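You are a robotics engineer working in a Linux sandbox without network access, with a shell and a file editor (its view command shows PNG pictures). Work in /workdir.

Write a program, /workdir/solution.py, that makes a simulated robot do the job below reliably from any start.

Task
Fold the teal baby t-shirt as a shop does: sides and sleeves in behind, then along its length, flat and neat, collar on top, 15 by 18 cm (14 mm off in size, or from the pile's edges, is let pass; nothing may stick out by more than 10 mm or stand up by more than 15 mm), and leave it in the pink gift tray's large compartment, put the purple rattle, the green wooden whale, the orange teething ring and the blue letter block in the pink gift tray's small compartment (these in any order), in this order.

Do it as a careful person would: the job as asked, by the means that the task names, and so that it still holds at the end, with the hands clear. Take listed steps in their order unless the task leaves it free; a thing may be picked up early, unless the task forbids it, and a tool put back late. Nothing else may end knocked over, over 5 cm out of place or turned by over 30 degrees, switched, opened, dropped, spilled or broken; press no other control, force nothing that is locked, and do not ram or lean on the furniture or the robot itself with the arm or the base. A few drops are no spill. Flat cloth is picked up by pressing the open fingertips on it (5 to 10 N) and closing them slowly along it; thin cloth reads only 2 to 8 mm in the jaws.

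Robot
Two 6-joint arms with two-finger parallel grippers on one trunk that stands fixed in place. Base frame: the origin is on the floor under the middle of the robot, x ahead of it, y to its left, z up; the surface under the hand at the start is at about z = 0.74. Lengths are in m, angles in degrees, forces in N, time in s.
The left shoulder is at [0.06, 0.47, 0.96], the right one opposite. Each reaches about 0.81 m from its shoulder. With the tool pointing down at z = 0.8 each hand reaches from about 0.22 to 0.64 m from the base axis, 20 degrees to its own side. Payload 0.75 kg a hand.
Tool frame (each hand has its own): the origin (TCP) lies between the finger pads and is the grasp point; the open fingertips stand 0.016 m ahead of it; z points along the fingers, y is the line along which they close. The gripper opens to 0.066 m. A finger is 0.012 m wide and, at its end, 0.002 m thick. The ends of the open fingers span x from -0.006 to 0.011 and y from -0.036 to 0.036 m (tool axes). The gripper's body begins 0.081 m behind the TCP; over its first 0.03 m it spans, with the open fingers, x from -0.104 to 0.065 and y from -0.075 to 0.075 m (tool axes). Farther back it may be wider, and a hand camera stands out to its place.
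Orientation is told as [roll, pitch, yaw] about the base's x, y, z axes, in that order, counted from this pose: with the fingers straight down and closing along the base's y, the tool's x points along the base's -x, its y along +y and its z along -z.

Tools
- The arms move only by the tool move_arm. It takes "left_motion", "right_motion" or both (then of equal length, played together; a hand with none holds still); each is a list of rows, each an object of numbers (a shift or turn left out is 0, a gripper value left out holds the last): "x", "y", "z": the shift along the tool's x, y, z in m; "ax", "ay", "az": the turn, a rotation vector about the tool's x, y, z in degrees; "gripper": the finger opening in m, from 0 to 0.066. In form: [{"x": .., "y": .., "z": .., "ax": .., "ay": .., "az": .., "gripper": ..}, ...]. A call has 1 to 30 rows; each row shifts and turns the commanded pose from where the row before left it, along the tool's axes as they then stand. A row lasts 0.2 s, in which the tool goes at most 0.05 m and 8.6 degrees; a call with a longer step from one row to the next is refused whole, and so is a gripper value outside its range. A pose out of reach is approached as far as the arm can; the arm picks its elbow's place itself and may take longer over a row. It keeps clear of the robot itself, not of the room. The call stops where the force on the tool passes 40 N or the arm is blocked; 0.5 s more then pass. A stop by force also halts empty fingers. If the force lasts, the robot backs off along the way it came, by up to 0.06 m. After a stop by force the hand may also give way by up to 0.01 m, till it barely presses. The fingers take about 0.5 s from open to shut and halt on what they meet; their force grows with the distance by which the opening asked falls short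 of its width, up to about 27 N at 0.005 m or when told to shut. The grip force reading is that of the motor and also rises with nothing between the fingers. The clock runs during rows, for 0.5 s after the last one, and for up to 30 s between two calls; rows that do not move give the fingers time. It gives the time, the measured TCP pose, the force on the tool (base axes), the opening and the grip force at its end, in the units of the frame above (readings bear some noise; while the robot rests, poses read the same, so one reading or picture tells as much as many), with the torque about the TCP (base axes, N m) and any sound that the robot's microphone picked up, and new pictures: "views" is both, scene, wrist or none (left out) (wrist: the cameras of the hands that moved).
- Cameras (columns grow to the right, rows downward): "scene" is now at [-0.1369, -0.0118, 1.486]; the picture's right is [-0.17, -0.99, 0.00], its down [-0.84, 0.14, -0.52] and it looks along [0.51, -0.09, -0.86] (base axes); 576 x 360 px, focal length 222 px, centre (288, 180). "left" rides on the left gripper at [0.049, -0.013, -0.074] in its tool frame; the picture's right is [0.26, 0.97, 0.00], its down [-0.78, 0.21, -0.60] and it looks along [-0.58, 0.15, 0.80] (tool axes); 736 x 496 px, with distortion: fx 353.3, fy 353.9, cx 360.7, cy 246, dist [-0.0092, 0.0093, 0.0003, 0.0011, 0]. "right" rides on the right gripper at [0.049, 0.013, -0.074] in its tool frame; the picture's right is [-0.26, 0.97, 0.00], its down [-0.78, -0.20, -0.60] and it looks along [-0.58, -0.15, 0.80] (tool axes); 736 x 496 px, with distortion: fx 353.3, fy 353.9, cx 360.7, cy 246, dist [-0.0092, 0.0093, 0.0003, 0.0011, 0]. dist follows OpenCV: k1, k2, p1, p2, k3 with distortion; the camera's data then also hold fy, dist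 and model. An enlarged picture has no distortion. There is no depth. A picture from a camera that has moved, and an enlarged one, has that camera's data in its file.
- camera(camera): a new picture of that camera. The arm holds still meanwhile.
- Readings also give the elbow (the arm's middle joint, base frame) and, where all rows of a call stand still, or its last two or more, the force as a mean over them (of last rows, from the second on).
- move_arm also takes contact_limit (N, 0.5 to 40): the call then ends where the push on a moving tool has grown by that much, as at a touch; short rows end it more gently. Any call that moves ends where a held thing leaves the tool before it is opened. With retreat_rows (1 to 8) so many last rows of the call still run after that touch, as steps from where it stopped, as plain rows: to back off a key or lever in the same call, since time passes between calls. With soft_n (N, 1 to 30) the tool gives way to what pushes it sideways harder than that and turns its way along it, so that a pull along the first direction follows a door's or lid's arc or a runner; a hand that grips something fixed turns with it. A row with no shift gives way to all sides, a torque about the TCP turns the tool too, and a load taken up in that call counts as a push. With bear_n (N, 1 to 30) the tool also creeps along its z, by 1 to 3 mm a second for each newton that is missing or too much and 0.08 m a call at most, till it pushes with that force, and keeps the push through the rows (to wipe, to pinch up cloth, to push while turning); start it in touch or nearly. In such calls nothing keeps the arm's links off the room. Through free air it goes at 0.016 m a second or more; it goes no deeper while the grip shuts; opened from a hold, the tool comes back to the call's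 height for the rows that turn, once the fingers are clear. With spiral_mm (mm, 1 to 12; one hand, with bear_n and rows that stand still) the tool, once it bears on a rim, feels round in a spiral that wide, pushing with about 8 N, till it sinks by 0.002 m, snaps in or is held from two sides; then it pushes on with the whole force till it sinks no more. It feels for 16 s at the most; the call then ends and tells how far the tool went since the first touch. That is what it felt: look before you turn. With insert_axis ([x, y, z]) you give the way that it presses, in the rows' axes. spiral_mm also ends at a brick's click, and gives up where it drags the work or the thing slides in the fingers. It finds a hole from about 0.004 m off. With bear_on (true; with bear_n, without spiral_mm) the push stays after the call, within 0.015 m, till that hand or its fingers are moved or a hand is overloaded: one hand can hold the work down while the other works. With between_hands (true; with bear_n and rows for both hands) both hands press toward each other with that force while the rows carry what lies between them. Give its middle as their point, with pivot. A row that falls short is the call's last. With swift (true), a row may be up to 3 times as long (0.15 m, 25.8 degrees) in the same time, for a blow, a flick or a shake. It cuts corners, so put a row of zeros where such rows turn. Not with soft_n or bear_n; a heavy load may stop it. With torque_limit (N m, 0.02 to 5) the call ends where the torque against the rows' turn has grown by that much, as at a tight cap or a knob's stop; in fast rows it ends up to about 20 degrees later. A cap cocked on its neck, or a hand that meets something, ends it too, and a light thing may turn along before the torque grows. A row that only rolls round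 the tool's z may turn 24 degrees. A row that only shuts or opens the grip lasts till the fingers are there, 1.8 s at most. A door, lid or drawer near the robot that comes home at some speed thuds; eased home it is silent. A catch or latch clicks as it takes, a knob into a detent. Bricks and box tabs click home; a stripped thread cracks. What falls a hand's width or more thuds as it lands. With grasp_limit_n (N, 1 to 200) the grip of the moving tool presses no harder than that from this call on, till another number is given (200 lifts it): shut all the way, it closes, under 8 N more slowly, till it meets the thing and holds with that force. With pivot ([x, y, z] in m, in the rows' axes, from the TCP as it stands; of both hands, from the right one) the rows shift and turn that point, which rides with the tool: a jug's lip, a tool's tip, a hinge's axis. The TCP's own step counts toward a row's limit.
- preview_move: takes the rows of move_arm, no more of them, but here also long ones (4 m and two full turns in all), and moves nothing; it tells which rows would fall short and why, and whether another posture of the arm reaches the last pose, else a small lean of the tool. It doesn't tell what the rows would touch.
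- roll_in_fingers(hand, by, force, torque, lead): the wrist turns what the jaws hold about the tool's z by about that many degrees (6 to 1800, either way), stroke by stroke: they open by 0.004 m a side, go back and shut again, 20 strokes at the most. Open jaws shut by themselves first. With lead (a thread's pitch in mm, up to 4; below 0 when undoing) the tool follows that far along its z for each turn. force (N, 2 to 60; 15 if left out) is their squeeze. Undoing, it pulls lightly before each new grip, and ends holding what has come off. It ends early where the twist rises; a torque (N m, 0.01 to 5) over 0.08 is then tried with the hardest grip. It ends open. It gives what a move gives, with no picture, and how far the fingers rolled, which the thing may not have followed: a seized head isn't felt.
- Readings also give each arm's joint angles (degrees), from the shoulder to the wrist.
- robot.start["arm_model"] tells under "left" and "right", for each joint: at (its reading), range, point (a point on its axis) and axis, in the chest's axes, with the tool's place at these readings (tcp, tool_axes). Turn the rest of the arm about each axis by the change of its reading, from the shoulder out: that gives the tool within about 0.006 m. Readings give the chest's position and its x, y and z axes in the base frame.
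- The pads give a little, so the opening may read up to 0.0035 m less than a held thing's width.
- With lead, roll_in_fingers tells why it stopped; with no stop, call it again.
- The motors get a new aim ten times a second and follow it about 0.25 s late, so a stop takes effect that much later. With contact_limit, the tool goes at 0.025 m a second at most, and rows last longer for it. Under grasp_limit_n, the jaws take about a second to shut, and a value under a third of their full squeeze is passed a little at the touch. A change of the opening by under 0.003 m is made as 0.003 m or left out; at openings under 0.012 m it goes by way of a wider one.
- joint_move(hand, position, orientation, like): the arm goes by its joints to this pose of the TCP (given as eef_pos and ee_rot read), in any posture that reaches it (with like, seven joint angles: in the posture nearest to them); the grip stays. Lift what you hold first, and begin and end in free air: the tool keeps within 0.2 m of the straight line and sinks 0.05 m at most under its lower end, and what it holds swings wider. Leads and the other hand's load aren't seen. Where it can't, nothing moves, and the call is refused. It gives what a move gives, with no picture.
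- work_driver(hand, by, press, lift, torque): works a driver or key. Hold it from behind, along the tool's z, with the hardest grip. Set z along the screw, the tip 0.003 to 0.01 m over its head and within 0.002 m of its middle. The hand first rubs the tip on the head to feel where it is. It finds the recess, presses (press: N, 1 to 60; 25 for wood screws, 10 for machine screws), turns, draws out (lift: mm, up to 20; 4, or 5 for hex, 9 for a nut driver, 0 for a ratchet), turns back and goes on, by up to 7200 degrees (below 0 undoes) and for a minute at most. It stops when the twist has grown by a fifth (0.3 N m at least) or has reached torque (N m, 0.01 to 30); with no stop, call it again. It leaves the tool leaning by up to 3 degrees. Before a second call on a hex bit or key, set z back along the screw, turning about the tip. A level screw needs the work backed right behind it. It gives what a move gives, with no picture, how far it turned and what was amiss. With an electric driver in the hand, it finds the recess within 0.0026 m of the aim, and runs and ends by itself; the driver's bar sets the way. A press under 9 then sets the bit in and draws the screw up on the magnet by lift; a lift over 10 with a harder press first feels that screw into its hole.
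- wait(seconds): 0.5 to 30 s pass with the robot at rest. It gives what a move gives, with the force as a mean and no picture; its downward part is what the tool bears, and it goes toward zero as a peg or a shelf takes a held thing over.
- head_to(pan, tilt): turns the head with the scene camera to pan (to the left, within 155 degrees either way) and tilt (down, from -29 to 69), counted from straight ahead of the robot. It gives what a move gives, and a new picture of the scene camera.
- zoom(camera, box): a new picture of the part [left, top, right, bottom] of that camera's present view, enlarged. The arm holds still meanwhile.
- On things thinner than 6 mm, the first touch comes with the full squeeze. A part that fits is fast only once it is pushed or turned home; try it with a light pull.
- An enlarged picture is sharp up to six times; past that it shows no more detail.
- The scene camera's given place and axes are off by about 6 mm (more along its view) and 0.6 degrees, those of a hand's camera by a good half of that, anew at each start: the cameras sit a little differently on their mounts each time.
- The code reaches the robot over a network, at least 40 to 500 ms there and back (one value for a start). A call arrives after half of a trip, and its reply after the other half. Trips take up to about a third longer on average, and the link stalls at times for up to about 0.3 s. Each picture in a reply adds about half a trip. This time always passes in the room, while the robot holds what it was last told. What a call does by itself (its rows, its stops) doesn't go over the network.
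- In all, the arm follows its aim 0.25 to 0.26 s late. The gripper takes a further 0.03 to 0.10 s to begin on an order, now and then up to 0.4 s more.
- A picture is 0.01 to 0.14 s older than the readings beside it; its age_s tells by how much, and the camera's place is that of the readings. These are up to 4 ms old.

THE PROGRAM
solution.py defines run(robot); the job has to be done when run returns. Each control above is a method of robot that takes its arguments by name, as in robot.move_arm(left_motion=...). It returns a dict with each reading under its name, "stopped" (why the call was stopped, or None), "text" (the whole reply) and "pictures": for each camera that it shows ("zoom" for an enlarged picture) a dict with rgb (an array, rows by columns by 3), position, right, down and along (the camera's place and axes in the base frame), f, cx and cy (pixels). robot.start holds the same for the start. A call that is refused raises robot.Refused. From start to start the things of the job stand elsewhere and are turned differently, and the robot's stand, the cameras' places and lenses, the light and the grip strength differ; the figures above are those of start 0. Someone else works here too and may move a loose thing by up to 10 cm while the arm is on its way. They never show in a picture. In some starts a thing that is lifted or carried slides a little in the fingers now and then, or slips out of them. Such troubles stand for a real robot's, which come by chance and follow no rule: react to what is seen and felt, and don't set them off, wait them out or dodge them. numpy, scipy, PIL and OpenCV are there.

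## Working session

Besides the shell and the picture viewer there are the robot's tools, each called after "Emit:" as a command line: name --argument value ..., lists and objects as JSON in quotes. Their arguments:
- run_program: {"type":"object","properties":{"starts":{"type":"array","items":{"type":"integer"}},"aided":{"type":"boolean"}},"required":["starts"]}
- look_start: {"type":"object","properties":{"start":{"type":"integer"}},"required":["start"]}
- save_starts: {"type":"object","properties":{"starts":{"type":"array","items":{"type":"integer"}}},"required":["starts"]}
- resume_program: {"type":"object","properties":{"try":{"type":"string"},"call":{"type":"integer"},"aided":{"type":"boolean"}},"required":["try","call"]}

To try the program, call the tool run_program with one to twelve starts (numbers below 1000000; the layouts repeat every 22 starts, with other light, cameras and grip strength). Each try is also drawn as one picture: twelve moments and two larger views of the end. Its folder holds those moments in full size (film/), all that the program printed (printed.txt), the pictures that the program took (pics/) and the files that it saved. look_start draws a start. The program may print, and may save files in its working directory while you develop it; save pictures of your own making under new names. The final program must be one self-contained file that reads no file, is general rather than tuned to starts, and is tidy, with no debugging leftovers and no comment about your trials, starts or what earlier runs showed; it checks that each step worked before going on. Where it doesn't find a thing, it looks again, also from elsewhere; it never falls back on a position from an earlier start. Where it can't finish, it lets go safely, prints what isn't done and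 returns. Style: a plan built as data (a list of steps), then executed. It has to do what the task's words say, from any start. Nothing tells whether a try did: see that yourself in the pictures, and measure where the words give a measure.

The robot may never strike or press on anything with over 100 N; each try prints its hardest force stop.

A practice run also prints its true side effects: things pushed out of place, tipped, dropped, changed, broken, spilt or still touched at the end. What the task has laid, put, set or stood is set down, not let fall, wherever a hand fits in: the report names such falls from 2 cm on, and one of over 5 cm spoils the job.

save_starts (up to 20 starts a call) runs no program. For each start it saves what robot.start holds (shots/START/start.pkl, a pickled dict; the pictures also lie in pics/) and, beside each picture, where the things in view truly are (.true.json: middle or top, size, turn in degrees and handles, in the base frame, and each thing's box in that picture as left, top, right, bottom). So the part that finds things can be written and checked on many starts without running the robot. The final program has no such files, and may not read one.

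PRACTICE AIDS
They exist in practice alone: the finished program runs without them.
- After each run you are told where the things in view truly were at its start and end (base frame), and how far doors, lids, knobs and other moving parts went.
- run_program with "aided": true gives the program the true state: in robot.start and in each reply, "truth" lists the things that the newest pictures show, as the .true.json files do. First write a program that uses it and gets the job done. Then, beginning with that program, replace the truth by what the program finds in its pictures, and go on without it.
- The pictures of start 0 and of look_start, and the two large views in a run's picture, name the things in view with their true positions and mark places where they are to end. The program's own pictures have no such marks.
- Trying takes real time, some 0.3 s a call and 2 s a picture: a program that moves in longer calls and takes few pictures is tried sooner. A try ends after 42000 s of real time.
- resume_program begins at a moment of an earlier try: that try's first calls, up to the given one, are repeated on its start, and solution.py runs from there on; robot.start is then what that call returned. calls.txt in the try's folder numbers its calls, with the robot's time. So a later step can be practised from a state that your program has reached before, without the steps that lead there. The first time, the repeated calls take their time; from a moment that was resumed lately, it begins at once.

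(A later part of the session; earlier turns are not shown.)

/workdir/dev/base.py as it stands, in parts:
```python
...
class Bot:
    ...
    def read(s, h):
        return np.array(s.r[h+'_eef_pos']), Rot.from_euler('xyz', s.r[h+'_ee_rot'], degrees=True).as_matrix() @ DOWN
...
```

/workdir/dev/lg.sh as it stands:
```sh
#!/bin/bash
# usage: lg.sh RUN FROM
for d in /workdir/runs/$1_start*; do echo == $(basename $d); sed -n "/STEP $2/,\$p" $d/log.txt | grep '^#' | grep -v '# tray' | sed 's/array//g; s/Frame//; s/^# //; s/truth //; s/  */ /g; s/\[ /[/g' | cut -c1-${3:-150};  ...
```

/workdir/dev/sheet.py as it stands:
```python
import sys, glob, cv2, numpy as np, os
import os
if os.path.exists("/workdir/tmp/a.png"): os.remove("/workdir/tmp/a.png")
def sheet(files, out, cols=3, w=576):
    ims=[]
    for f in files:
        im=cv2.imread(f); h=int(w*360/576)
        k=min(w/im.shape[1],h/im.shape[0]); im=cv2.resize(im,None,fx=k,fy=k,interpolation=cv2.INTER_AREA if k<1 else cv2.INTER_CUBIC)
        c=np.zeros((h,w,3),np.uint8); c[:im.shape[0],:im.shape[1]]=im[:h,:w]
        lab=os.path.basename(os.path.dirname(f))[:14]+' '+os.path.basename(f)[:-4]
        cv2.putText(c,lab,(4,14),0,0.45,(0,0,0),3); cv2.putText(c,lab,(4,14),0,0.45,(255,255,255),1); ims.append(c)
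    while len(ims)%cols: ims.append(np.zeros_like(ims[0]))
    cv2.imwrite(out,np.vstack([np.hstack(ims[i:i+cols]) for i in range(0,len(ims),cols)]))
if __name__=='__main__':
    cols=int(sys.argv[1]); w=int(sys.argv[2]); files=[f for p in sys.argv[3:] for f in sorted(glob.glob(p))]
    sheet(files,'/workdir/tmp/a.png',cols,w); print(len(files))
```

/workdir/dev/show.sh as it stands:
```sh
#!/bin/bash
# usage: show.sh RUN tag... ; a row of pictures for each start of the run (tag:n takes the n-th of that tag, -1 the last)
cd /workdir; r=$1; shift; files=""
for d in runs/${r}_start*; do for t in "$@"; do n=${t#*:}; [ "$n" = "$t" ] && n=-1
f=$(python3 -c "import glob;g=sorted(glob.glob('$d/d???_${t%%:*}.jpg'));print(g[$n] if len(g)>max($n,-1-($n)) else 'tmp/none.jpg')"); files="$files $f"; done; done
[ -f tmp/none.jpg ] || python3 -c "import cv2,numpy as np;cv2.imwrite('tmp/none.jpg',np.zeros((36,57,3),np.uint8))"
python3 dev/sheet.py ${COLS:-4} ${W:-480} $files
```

View /workdir/tmp/a.png

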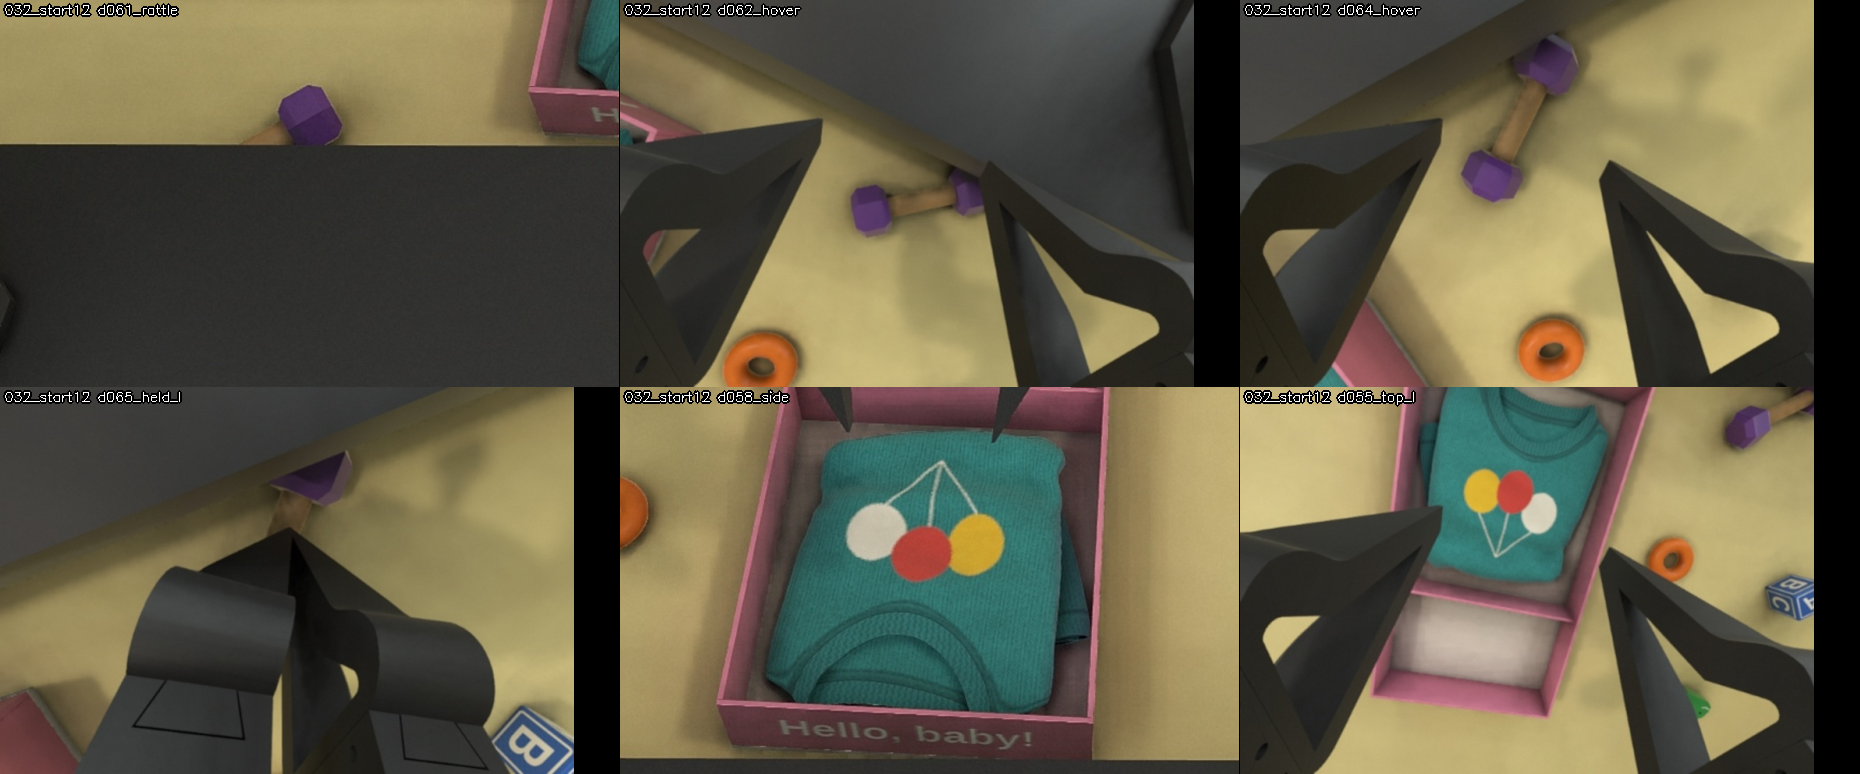

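```bash
cd /workdir && python3 -c "
import cv2,numpy as np
a=cv2.imread('runs/032_start12/d065_held_l.jpg')[0:260,200:600]; b=cv2.imread('runs/032_start12/d064_hover.jpg')[0:260,200:600]
g=lambda x:(255*(x/255.)**0.55).astype(np.uint8)
cv2.imwrite('tmp/b.png',cv2.resize(np.hstack([g(a),g(b)]),None,fx=2.2,fy=2.2,interpolation=cv2.INTER_CUBIC))"; COLS=5 W=380 dev/show.sh 032 shirt laid pack:0 done side; dev/lg.sh 032 'fold the left' 170 | grep -v -e rattle -e whale -e ring -e block -e hover -e grip -e CALL
```

```text
20
== 032_start1
STEP fold the left side and sleeve in 0
shirt (0.2041, 0.0046, 3.5) 1.0
shirt (0.3045, -0.0714, 21.9) 1.0
fold 1 (0.2957, -0.0684, 23.3) 1.0 580 (([0.0749, 0.073 ]), ([0.02, 0.31]))
wanted [0.066 0.073] miss [([-10., -9.]), ([-10., -11.])]
fold 1 (0.2957, -0.0721, 24.5) 1.0 468 (([0.0745, 0.0728]), ([0.02, 0.31]))
top 0.761 corners [-3 -134] [265 -207] [335 71] [-2 74] own [-3 -134 2] [1 23 21] [253 -51 15] [265 -207 2] neck [339 3]
STEP fold the right side and sleeve in 0
shirt (0.2957, -0.0720, 24.5) 1.0
shirt (0.3030, 0.0825, -13.3) 1.0
fold 1 (0.3036, 0.0822, -13.5) 1.0 479 (([0.076 , 0.0742]), ([0.02, 0.31]))
fold -1 (0.2936, 0.0724, -13.4) 1.0 398 (([0.0673, 0.0743]), ([0.02, 0.25]))
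wanted [0.063 0.07183589] miss [([-10., -2.]), ([-7., -7.])]
fold -1 (0.2934, 0.0762, -14.6) 1.0 759 (([0.0691, 0.0724]), ([0.02, 0.31]))
top 0.765 corners [334 -77] [334 63] [-3 66] [2 -69] own [10 -8 16] [0 16 19] [253 -57 13] [262 48 25] neck [338 -6]
STEP fold the shirt along its length 0
shirt (0.2937, 0.0764, -14.7) 1.0
skew 0 8
lifted (0.2762, 0.0840, -15.4) 1.0
top 0.785 corners [345 -77] [352 62] [209 75] [200 -66] own [350 -17 31] [349 21 45] [268 -54 10] [288 54 11] neck [352 -8]
pack (0.4792, 0.0370, -20.0) len 0.177 wid 0.152
top 0.776 corners [153 -59] [156 59] [-11 64] [-6 -78] own [154 -11 2] [167 18 2] [62 -58 11] [69 52 13] neck [140 -2]
pack (0.4797, 0.0385, -21.3) len 0.178 wid 0.152
top 0.776 corners [155 -57] [155 61] [-12 62] [-4 -79] own [154 -9 2] [166 20 2] [63 -59 11] [68 52 13] neck [140 -1]
pack (0.2560, 0.0020, 0.8) len 0.178 wid 0.150
top 0.775 corners [-1 -74] [146 -70] [165 62] [-5 69] own [160 -7 2] [172 20 1] [67 -55 10] [75 56 13] neck [146 1]
STEP lay the shirt in the large compartment 0
pack (0.2565, 0.0017, 1.0) len 0.178 wid 0.150
top 0.775 corners [-2 -74] [145 -70] [165 61] [-5 69] own [159 -8 2] [172 19 1] [66 -55 10] [74 56 13] neck [145 1]
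pack (0.2567, 0.0020, 0.9) len 0.179 wid 0.150
top 0.775 corners [-2 -74] [145 -70] [164 62] [-6 69] own [159 -7 2] [172 19 1] [67 -55 10] [74 56 13] neck [145 1]
skew 16 0
rim (0.5519, 0.0028, -0.3) Frame(0.5545, 0.0030, -0.2) 0.5436939413297054
top 0.822 corners [-110 -65] [17 -79] [17 57] [-110 69] own [-89 -33 11] [-103 26 16] [-48 -57 19] [-40 51 14] neck [-109 3]
top 0.784 corners [60 -80] [63 58] [-79 70] [-79 -75] own [-66 -35 12] [-78 26 14] [-14 -59 17] [-12 49 18] neck [-87 1]
top 0.780 corners [66 -78] [68 58] [-85 70] [-85 -75] own [-69 -35 11] [-82 26 13] [-19 -59 17] [-17 49 17] neck [-91 1]
top 0.780 corners [68 -80] [69 57] [-82 68] [-83 -78] own [-68 -38 11] [-81 24 13] [-18 -62 17] [-15 48 17] neck [-89 -2]
STEP put the tray back 0
== 032_start12
STEP fold the left side and sleeve in 0
shirt (0.1985, 0.0383, -4.2) 1.0
shirt (0.3049, -0.0708, 21.0) 0.96
fold 1 (0.2979, -0.0634, 22.7) 1.0 562 (([0.0715, 0.0714]), ([0.02, 0.3 ]))
wanted [0.066 0.073] miss [([-8., -1.]), ([-6., -4.])]
fold 1 (0.2944, -0.0668, 24.2) 1.0 463 (([0.0729, 0.0713]), ([0.02, 0.31]))
top 0.766 corners [3 -135] [269 -211] [342 67] [6 73] own [3 -135 2] [9 23 17] [257 -45 23] [269 -211 2] neck [345 -4]
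STEP fold the right side and sleeve in 0
shirt (0.2951, -0.0664, 24.1) 1.0
shirt (0.3038, 0.0844, -14.4) 0.96
fold 1 (0.3054, 0.0864, -14.8) 0.9 468 (([0.07 , 0.0706]), ([0.02, 0.31]))
fold -1 (0.2990, 0.0816, -15.5) 1.0 382 (([0.0624, 0.0829]), ([0.02, 0.25]))
wanted [0.063 0.07544509] miss [([-8., -4.]), ([-8., -14.])]
fold -1 (0.2977, 0.0874, -17.7) 0.97 732 (([0.0651, 0.0769]), ([0.02, 0.31]))
top 0.771 corners [334 -83] [338 64] [1 63] [9 -65] own [20 -6 25] [6 15 17] [256 -44 15] [270 37 21] neck [342 -7]
STEP fold the shirt along its length 0
shirt (0.2975, 0.0872, -17.7) 1.0
skew 0 8
lifted (0.2790, 0.0949, -17.1) 1.0
top 0.778 corners [355 -86] [363 62] [216 70] [209 -75] own [356 -14 22] [364 22 34] [280 -42 12] [302 38 9] neck [364 -7]
pack (0.4763, 0.0303, -19.3) len 0.174 wid 0.156
top 0.779 corners [145 -76] [166 58] [-4 69] [-2 -75] own [145 -5 6] [169 19 2] [68 -38 13] [84 44 10] neck [149 3]
pack (0.4765, 0.0308, -19.7) len 0.173 wid 0.156
top 0.779 corners [145 -75] [166 58] [-5 69] [-1 -76] own [145 -4 6] [169 20 2] [68 -38 13] [84 44 10] neck [149 4]
pack (0.2569, 0.0028, 0.0) len 0.176 wid 0.156
top 0.777 corners [147 -74] [171 58] [0 72] [0 -71] own [149 -4 6] [173 19 1] [70 -38 11] [88 46 10] neck [152 4]
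STEP lay the shirt in the large compartment 0
pack (0.2568, 0.0026, 0.2) len 0.176 wid 0.155
top 0.777 corners [147 -74] [171 58] [0 72] [0 -71] own [149 -4 6] [173 19 1] [70 -38 11] [88 46 10] neck [152 4]
pack (0.2567, 0.0025, 0.2) len 0.176 wid 0.156
top 0.777 corners [147 -74] [171 58] [1 72] [0 -71] own [149 -4 6] [173 19 1] [70 -38 11] [88 46 10] neck [152 4]
skew 0 2
rim (0.5467, 0.0021, -0.8) Frame(0.5473, 0.0023, -0.6) 0.5280627282418467
top 0.815 corners [-107 -59] [35 -71] [26 60] [-101 82] own [-77 -35 13] [-97 31 14] [-42 -42 17] [-41 46 13] neck [-106 17]
top 0.779 corners [80 -68] [74 57] [-65 81] [-77 -67] own [-46 -38 13] [-68 28 11] [-7 -43 17] [-11 46 13] neck [-79 12]
top 0.776 corners [87 -59] [76 63] [-73 81] [-82 -67] own [-51 -38 13] [-74 28 10] [-12 -43 17] [-18 46 13] neck [-84 12]
top 0.776 corners [88 -58] [77 64] [-73 81] [-82 -67] own [-50 -37 13] [-73 28 10] [-12 -42 17] [-18 47 13] neck [-83 12]
FAILED stopped in row 1 (left hand): the held thing left the tool
== 032_start20
STEP fold the left side and sleeve in 0
shirt (0.2487, 0.0452, 0.2) 1.0
shirt (0.3088, -0.0658, 21.4) 1.0
fold 1 (0.2943, -0.0546, 21.6) 1.0 572 (([0.0632, 0.0697]), ([0.02, 0.31]))
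wanted [0.066 0.073] miss [([-11., 0.]), ([-12., -4.])]
fold 1 (0.2916, -0.0598, 23.0) 1.0 460 (([0.0677, 0.0701]), ([0.02, 0.31]))
top 0.761 corners [-3 -131] [263 -205] [334 72] [-2 71] own [-3 -131 2] [8 13 16] [258 -50 15] [263 -205 3] neck [337 2]
STEP fold the right side and sleeve in 0
shirt (0.2920, -0.0594, 22.9) 1.0
shirt (0.3040, 0.0844, -14.3) 0.98
fold 1 (0.3048, 0.0848, -13.8) 0.96 471 (([0.0668, 0.0673]), ([0.02, 0.31]))
fold -1 (0.2972, 0.0769, -13.8) 1.0 392 (([0.0702, 0.0804]), ([0.02, 0.25]))
wanted [0.0652491 0.076 ] miss [([-9., -2.]), ([-6., -12.])]
fold -1 (0.2968, 0.0782, -14.2) 0.98 755 (([0.0696, 0.0793]), ([0.02, 0.31]))
top 0.766 corners [329 -81] [330 60] [-7 62] [-1 -69] own [10 -13 18] [5 3 12] [256 -63 9] [256 37 22] neck [333 -10]
STEP fold the shirt along its length 0
shirt (0.2972, 0.0780, -14.2) 1.0
skew 8 8
lifted (0.2788, 0.0903, -15.1) 1.0
top 0.778 corners [335 -84] [342 62] [205 66] [195 -74] own [354 -39 25] [359 16 23] [269 -60 7] [274 42 10] neck [344 -8]
pack (0.4708, 0.0304, -15.4) len 0.178 wid 0.154
top 0.778 corners [156 -62] [156 56] [-8 68] [-9 -72] own [154 -27 2] [162 13 2] [65 -54 8] [62 49 10] neck [135 3]
pack (0.4708, 0.0305, -15.5) len 0.178 wid 0.154
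top 0.778 corners [156 -62] [156 56] [-8 68] [-9 -73] own [154 -26 2] [162 13 2] [65 -54 8] [62 49 10] neck [135 4]
pack (0.2584, 0.0032, -1.8) len 0.180 wid 0.153
top 0.778 corners [159 -65] [163 54] [-4 72] [-6 -68] own [157 -26 2] [166 10 2] [67 -52 8] [67 51 10] neck [140 4]
STEP lay the shirt in the large compartment 0
pack (0.2584, 0.0032, -1.8) len 0.180 wid 0.153
top 0.778 corners [159 -65] [163 54] [-4 72] [-6 -68] own [158 -26 2] [166 10 2] [67 -52 8] [67 51 10] neck [140 4]
pack (0.2583, 0.0032, -1.8) len 0.180 wid 0.153
top 0.778 corners [159 -65] [163 54] [-4 72] [-6 -68] own [158 -26 2] [166 10 2] [67 -52 8] [67 51 10] neck [140 4]
skew 16 0
rim (0.5509, -0.0125, -2.8) Frame(0.5513, -0.0123, -2.6) 0.5210060834490139
top 0.822 corners [23 -67] [15 66] [-96 86] [-106 -56] own [-90 -40 12] [-101 29 13] [-45 -46 20] [-26 55 13] neck [-110 18]
top 0.783 corners [69 -67] [62 66] [-63 89] [-73 -57] own [-62 -42 15] [-76 30 13] [-13 -44 19] [2 57 13] neck [-76 20]
top 0.784 corners [78 -68] [72 65] [-64 89] [-76 -56] own [-62 -41 13] [-77 29 12] [-14 -45 20] [1 56 13] neck [-77 20]
top 0.783 corners [82 -69] [76 66] [-61 89] [-73 -55] own [-60 -41 13] [-73 30 12] [-11 -44 20] [4 57 13] neck [-74 20]
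STEP put the tray back 0
== 032_start9
STEP fold the left side and sleeve in 0
shirt (0.2613, 0.0017, 4.4) 1.0
shirt (0.3073, -0.0658, 21.0) 1.0
FAILED the right hand holds no cloth
STEP fold the left side and sleeve in 1
shirt (0.3004, -0.0577, 22.3) 1.0
shirt (0.3080, -0.0687, 22.1) 1.0
fold 1 (0.2979, -0.0595, 22.5) 1.0 573 (([0.069 , 0.0732]), ([0.02, 0.31]))
wanted [0.066 0.073] miss [([-10., -2.]), ([-11., -9.])]
fold 1 (0.2960, -0.0624, 23.5) 1.0 465 (([0.0717, 0.0728]), ([0.02, 0.31]))
top 0.759 corners [0 -134] [267 -207] [336 73] [-1 72] own [0 -134 2] [2 23 18] [259 -44 15] [267 -207 2] neck [340 2]
STEP fold the right side and sleeve in 0
shirt (0.2965, -0.0620, 23.5) 1.0
shirt (0.3020, 0.0812, -12.8) 1.0
fold 1 (0.3024, 0.0811, -13.1) 1.0 476 (([0.0725, 0.0737]), ([0.02, 0.31]))
fold -1 (0.2962, 0.0745, -12.7) 1.0 389 (([0.067 , 0.0775]), ([0.02, 0.25]))
wanted [0.063 0.07226084] miss [([-8., -4.]), ([-8., -15.])]
fold -1 (0.2956, 0.0767, -13.8) 1.0 762 (([0.0669, 0.0722]), ([0.02, 0.31]))
top 0.771 corners [333 -76] [334 65] [-4 65] [1 -69] own [7 -10 14] [-1 18 18] [257 -50 13] [257 47 27] neck [336 -5]
STEP fold the shirt along its length 0
shirt (0.2957, 0.0766, -13.9) 1.0
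skew 8 8
lifted (0.2740, 0.0858, -14.9) 1.0
top 0.779 corners [346 -73] [341 70] [202 66] [203 -67] own [360 -21 22] [346 18 39] [275 -50 10] [282 48 15] neck [352 -4]
pack (0.4719, 0.0314, -15.7) len 0.176 wid 0.152
top 0.774 corners [158 -59] [159 63] [-13 63] [-6 -70] own [157 -17 5] [164 26 2] [66 -49 11] [67 50 16] neck [140 0]
pack (0.4723, 0.0313, -15.7) len 0.175 wid 0.151
top 0.774 corners [157 -59] [159 63] [-14 63] [-7 -70] own [157 -17 5] [164 26 2] [65 -49 11] [67 50 16] neck [140 0]
pack (0.2592, 0.0035, -0.4) len 0.173 wid 0.151
top 0.775 corners [-5 -67] [160 -60] [163 63] [-10 64] own [160 -16 4] [168 25 2] [68 -48 11] [70 51 15] neck [144 0]
STEP lay the shirt in the large compartment 0
pack (0.2590, 0.0031, -0.2) len 0.174 wid 0.150
top 0.775 corners [-5 -66] [160 -61] [164 62] [-9 65] own [160 -17 4] [168 24 2] [68 -48 11] [71 51 15] neck [144 0]
pack (0.2591, 0.0031, -0.1) len 0.173 wid 0.150
top 0.775 corners [-5 -66] [160 -61] [164 62] [-9 65] own [160 -17 4] [168 24 2] [68 -48 11] [71 51 15] neck [144 0]
skew 8 0
rim (0.5488, 0.0022, -2.5) Frame(0.5494, 0.0015, -2.9) 0.5188690199615882
top 0.814 corners [23 -65] [21 58] [-106 77] [-109 -65] own [-102 -30 12] [-103 30 15] [-46 -47 17] [-42 55 12] neck [-111 3]
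top 0.780 corners [63 -64] [64 61] [-65 85] [-75 -66] own [-76 -26 13] [-75 37 13] [-11 -44 17] [-8 59 13] neck [-80 7]
top 0.777 corners [73 -67] [73 62] [-67 84] [-78 -67] own [-77 -26 12] [-76 36 12] [-14 -45 17] [-11 58 12] neck [-83 7]
top 0.777 corners [75 -68] [76 61] [-64 83] [-76 -68] own [-75 -27 12] [-74 34 12] [-12 -46 17] [-9 56 13] neck [-80 6]
STEP put the tray back 0
```

View /workdir/tmp/b.png

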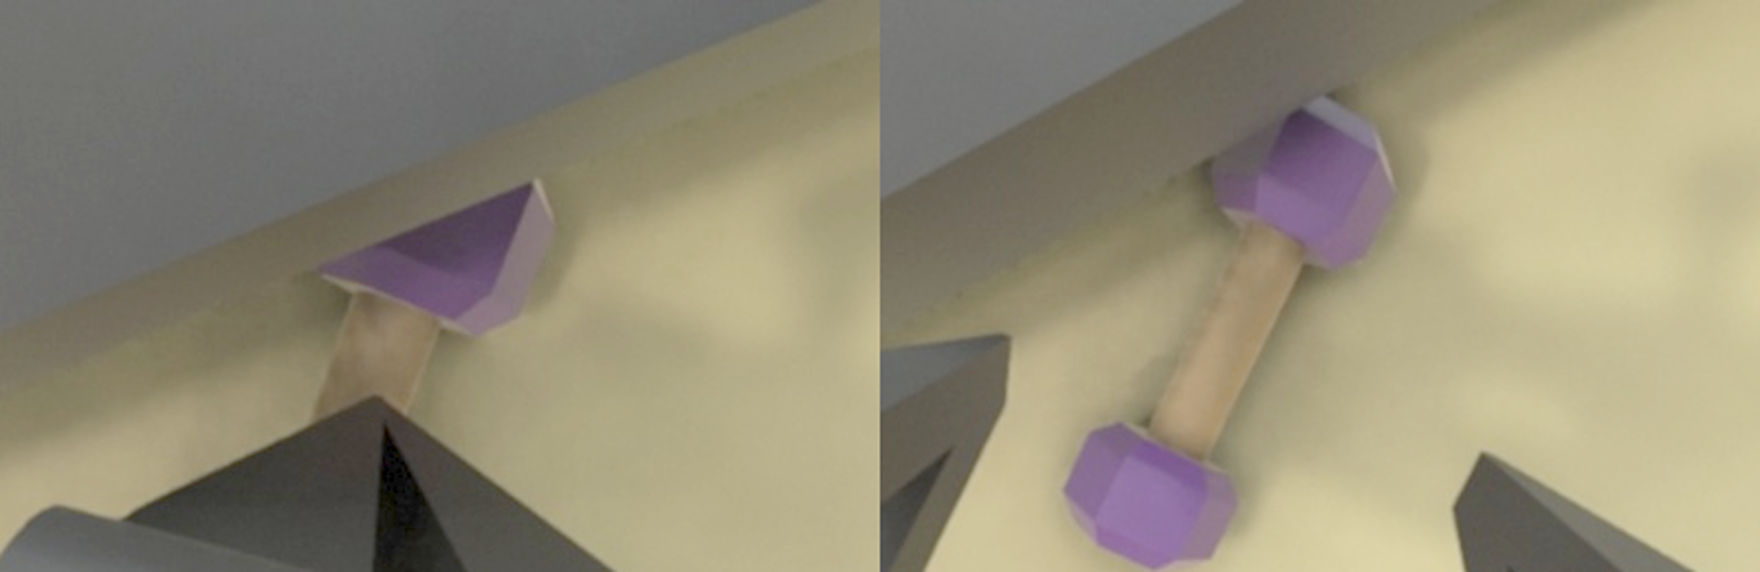

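View /workdir/tmp/a.png

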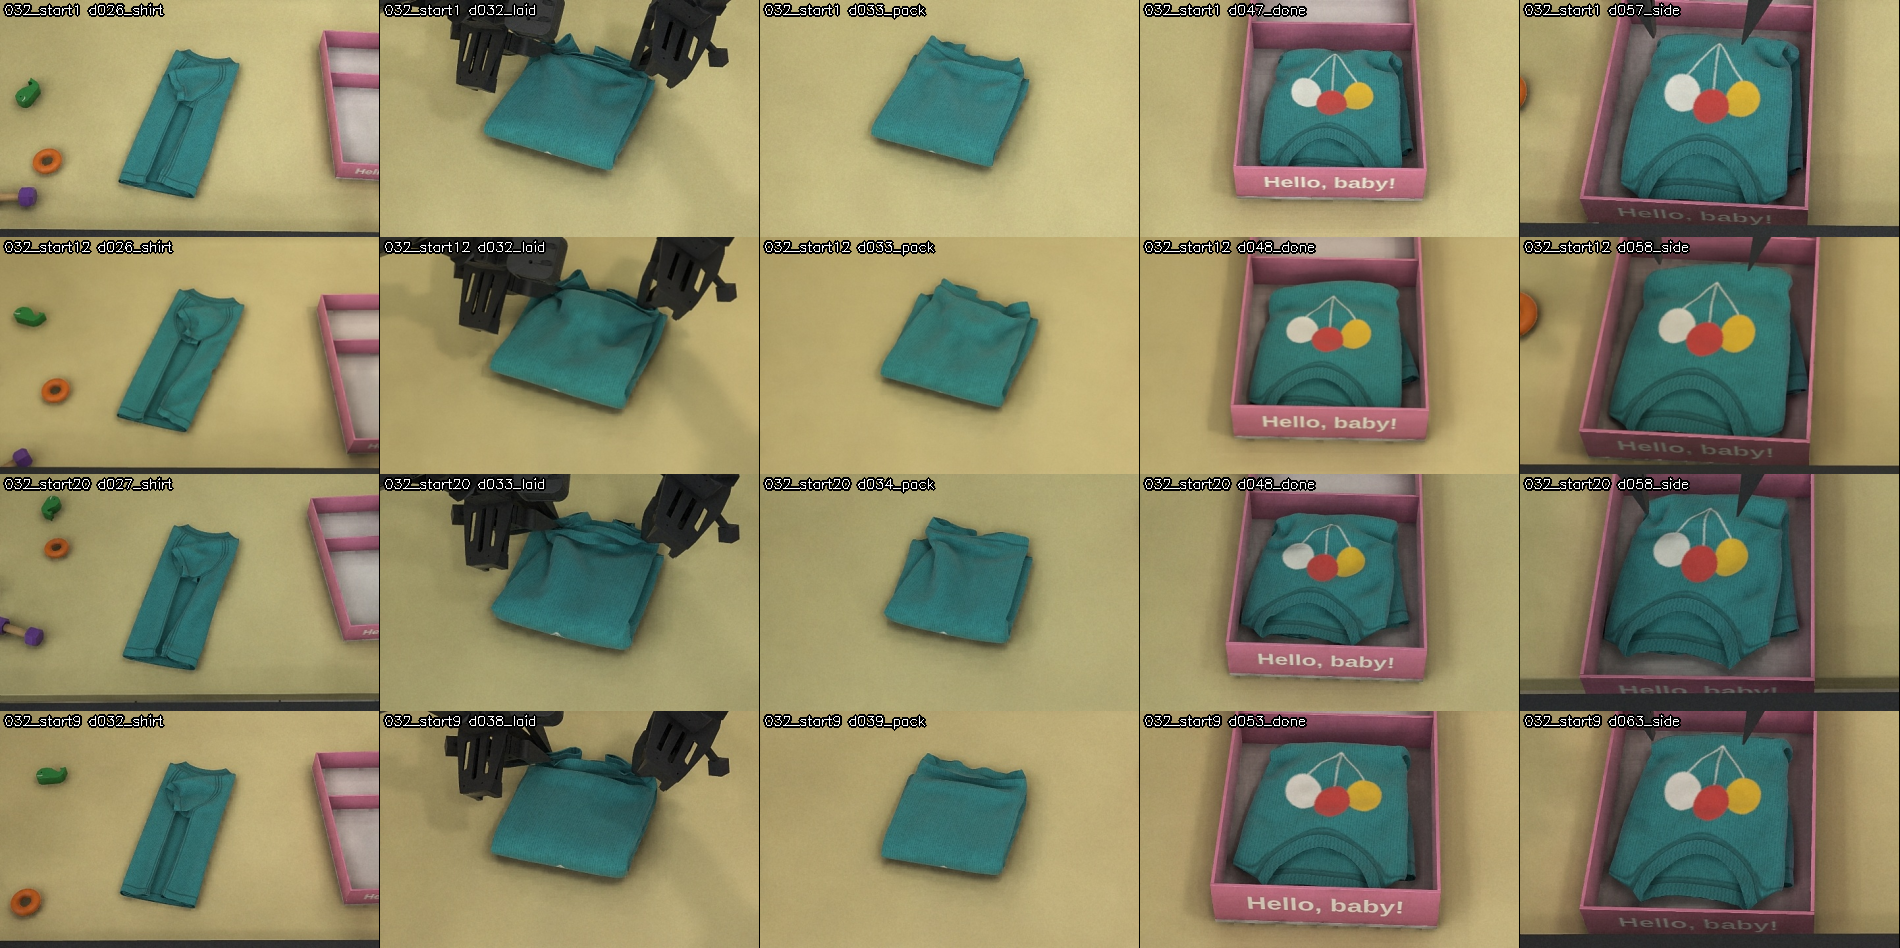

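```bash
cd /workdir && nproc && cat > dev/sk.py <<'E'
import re,sys,glob,numpy as np
for run in sys.argv[1:]:
  for d in sorted(glob.glob('runs/%s_start*'%run)):
    try: L=open(d+'/log.txt').read().split('\n')
    except: continue
    step='';rows=[];st=''
    for l in L:
        if l.startswith('# STEP'): step=l[7:]
        if l.startswith('# skew') and step.startswith('lay'): st=l[7:]
        if l.startswith('# truth'):
            n=[int(x) for x in re.findall(r'-?\d+',l.split('corners')[1])]
            rows.append((step,np.array(n[:8]).reshape(4,2),np.array(n[8:20]).reshape(4,3),np.array(n[20:22])))
    def f(r):
        s,c,o,n=r; return 'R%4d L%4d sep%3d du%4d neck%4d off%4d'%(o[0,1],o[1,1],o[1,1]-o[0,1],o[1,0]-o[0,0],n[1],n[1]-(o[0,1]+o[1,1])/2)
    a=[r for r in rows if r[0].startswith('fold the right')]; b=[r for r in rows if r[0].startswith('lay')]
    if not b: continue
    print(d[5:].ljust(12), f(a[-1]) if a else '', '|', f(b[0]), '|', st.ljust(5), f(b[-1]))
E
python3 dev/sk.py 026 027 028 029 030 031 032; diff dev/job_031.py dev/job.py
```

```text
2
026_start39   | R   8 L -31 sep-39 du  -6 neck  -9 off   2 |       R -16 L  40 sep 56 du   4 neck   9 off  -3
027_start27  R  -1 L   4 sep  5 du  -5 neck  -7 off  -8 | R   1 L  11 sep 10 du   9 neck   5 off  -1 |       R -18 L  51 sep 69 du   6 neck   7 off  -9
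027_start34  R  -2 L   5 sep  7 du  -7 neck -18 off -19 | R  -6 L  -4 sep  2 du   8 neck   9 off  14 |       R -49 L  12 sep 61 du -27 neck  29 off  47
028_start27  R -12 L  12 sep 24 du -10 neck  -4 off  -4 | R  -9 L  38 sep 47 du   7 neck   0 off -14 | 24    R -17 L  50 sep 67 du   5 neck  15 off  -1
028_start34  R -19 L   4 sep 23 du  -3 neck  -7 off   0 | R -11 L  15 sep 26 du   8 neck   4 off   2 | 24    R -49 L  22 sep 71 du   0 neck   9 off  22
029_start27   | R  -3 L  33 sep 36 du   8 neck   1 off -14 |       R -27 L  47 sep 74 du  -6 neck  -2 off -12
030_start2   R -23 L   9 sep 32 du   1 neck  -1 off   6 | R -11 L  28 sep 39 du  12 neck   1 off  -7 | 8 0   R -37 L  33 sep 70 du -11 neck  -7 off  -5
030_start7   R -22 L   4 sep 26 du  -3 neck -10 off  -1 | R -22 L   8 sep 30 du   7 neck   5 off  12 | 8 0   R -41 L  23 sep 64 du   0 neck   4 off  13
031_start12  R -24 L  -7 sep 17 du -10 neck  -7 off   8 | R   3 L  26 sep 23 du  13 neck  -3 off -17 | 0 5   R -15 L  55 sep 70 du  11 neck  12 off  -8
031_start16  R -16 L  14 sep 30 du -10 neck  -7 off  -6 | R -10 L  25 sep 35 du  22 neck   4 off  -3 | 8 0   R -21 L  35 sep 56 du -14 neck   8 off   1
031_start3   R -14 L  10 sep 24 du -13 neck  -9 off  -7 | R -13 L  24 sep 37 du  17 neck   1 off  -4 | 0 -1  R -32 L  42 sep 74 du -12 neck  -2 off  -7
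031_start7   R  -6 L  10 sep 16 du  -7 neck  -5 off  -7 | R -12 L  25 sep 37 du  11 neck   2 off  -4 | 8 0   R -17 L  46 sep 63 du   2 neck   7 off  -7
032_start1   R  -8 L  16 sep 24 du -10 neck  -6 off -10 | R  -8 L  19 sep 27 du  13 neck   1 off  -4 | 16 0  R -35 L  26 sep 61 du -13 neck   1 off   5
032_start12  R  -6 L  15 sep 21 du -14 neck  -7 off -11 | R  -4 L  19 sep 23 du  24 neck   4 off  -3 | 0 2   R -38 L  28 sep 66 du -23 neck  12 off  17
032_start20  R -13 L   3 sep 16 du  -5 neck -10 off  -5 | R -26 L  10 sep 36 du   8 neck   4 off  12 | 16 0  R -41 L  29 sep 70 du -15 neck  20 off  26
032_start9   R -10 L  18 sep 28 du  -8 neck  -5 off  -9 | R -17 L  24 sep 41 du   8 neck   0 off  -3 | 8 0   R -26 L  36 sep 62 du   1 neck   7 off   2
106a107,114
> #dbg{
>     rig, tray = job.rig, job.tray
>     for u, v in ((0.02, 0.0), (-0.005, 0.015), (-0.03, -0.01)):
>         rig.go({'left': rig.arms['left'].leaned(tray.at(u, v, 0.2), orient(tray.angle, -20))}, step=0.04, rest=1, opening=OPEN); rig.snap_hand('top', 'left')
>     rig.snap('side', tray.at(0, 0), 0.35); rig.shirt_truth(tray)
>     park(rig, ['left'])
>     with open('frames.pkl', 'ab') as f: pickle.dump(('top', *tray.origin[:2], tray.angle), f)
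> #dbg}
117c125
< BEND = vec(0.004, 0.021)            # cloth that the fold's bend takes up there
---
> BEND = vec(0.014, 0.021)            # cloth that the fold's bend takes up there
120c128
< HEM_WAY = [(0.15, 0.153, 0), (0.21, 0.145, 0), (0.275, 0.11, -0.4), (0.32, 0.062, -0.8), (0.342, 0.026, -1)]
---
> HEM_WAY = [(0.15, 0.163, 0), (0.21, 0.157, 0), (0.275, 0.12, -0.4), (0.322, 0.067, -0.8), (0.344, 0.026, -1)]
136c144,145
<         shirt = bring_shirt(job, FOLD_STATION[hand], {other: (0.07, 0.02 * side, 0.004, 90 * side),
---
>         beside_flap = 2 * np.polyval(job.folds[-side], 0.07) - 0.139
>         shirt = bring_shirt(job, FOLD_STATION[hand], {other: (0.07, -side * beside_flap, 0.004, 90 * side),
162,170c171,175
<     carry_over(rig, ends(0.016, (0.024, 0.018)), {other: 0.87, hand: 0.8})
<     for _ in range(3):
<         shirt, line = measure_fold(rig, shirt, job.folds, side)
<         misses = {h: (pose[0] - rig.where(h)[0]) * (1, 1, 0) for h, pose in ends(0).items()}
<         rig.note('wanted', wanted, 'miss', [np.round([m @ shirt.u * 1000, m @ shirt.v * side * 1000]) for m in misses.values()], 'z', [round(rig.where(h)[0][2] - TABLE, 3) for h in misses], 'tilts', [rig.lean(e[1]) for e in ends(0).values()])  #dbg
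<         if max(map(np.linalg.norm, misses.values())) < 0.005:
<             break
<         rig.go(ends(0.016), step=0.008)
<         rig.settle(HANDS, 0.003, (1, 1, 0), 1)
---
>     carry_over(rig, ends(0.016, (0.012, 0.018)), {other: 0.93, hand: 0.83 if job.folds else 0.78})
>     shirt, line = measure_fold(rig, shirt, job.folds, side)
>     rig.note('wanted', wanted, 'miss', [np.round([m @ shirt.u * 1000, m @ shirt.v * side * 1000]) for m in [pose[0] - rig.where(h)[0] for h, pose in ends(0).items()]])  #dbg
>     rig.go(ends(0.016), step=0.008)
>     rig.settle(HANDS, 0.003, (1, 1, 0), 1)
221c226
<     rig.go(*[facing(rig, shirt, u, shoulders, height, skew * share) for u, height, share in HEM_WAY], step=0.014)
---
>     rig.go(*[facing(rig, shirt, u, shoulders - 0.003, height, skew * share) for u, height, share in HEM_WAY], step=0.014)
246,247c251,252
< OVER_RIM = [(-0.13, 0.115, 0), (-0.06, 0.115, -8), (-0.015, 0.1, -16), (0.022, 0.072, -24)]
< DOWN_IN = [(0.048, 0.04, -28), (0.07, 0.02, -28)]
---
> OVER_RIM = [(-0.13, 0.115, 0), (-0.06, 0.115, -4), (-0.015, 0.1, -8), (0.022, 0.074, -12)]
> DOWN_IN = [(0.048, 0.048, -15), (0.066, 0.031, -15)]
276,279d280
<     for u, v in ((-0.13, -0.04), (-0.13, 0.01), (-0.08, 0.0)):
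<         rig.go({'right': rig.arms['right'].leaned(tray.at(u, v, 0.15), orient(tray.angle, -5))}, step=0.04, rest=1, opening=OPEN); rig.snap_hand('top', 'right')
<     park(rig, ['right'])
<     with open('frames.pkl', 'ab') as f: pickle.dump(('top', *tray.origin[:2], tray.angle), f)
```

```bash
cd /workdir && COLS=6 W=320 dev/show.sh 031 pack:0 pack rim in done side; cp tmp/a.png tmp/b.png;  COLS=6 W=320 dev/show.sh 032 pack shut_l shut_r rim in side
```

```text
24
24
```

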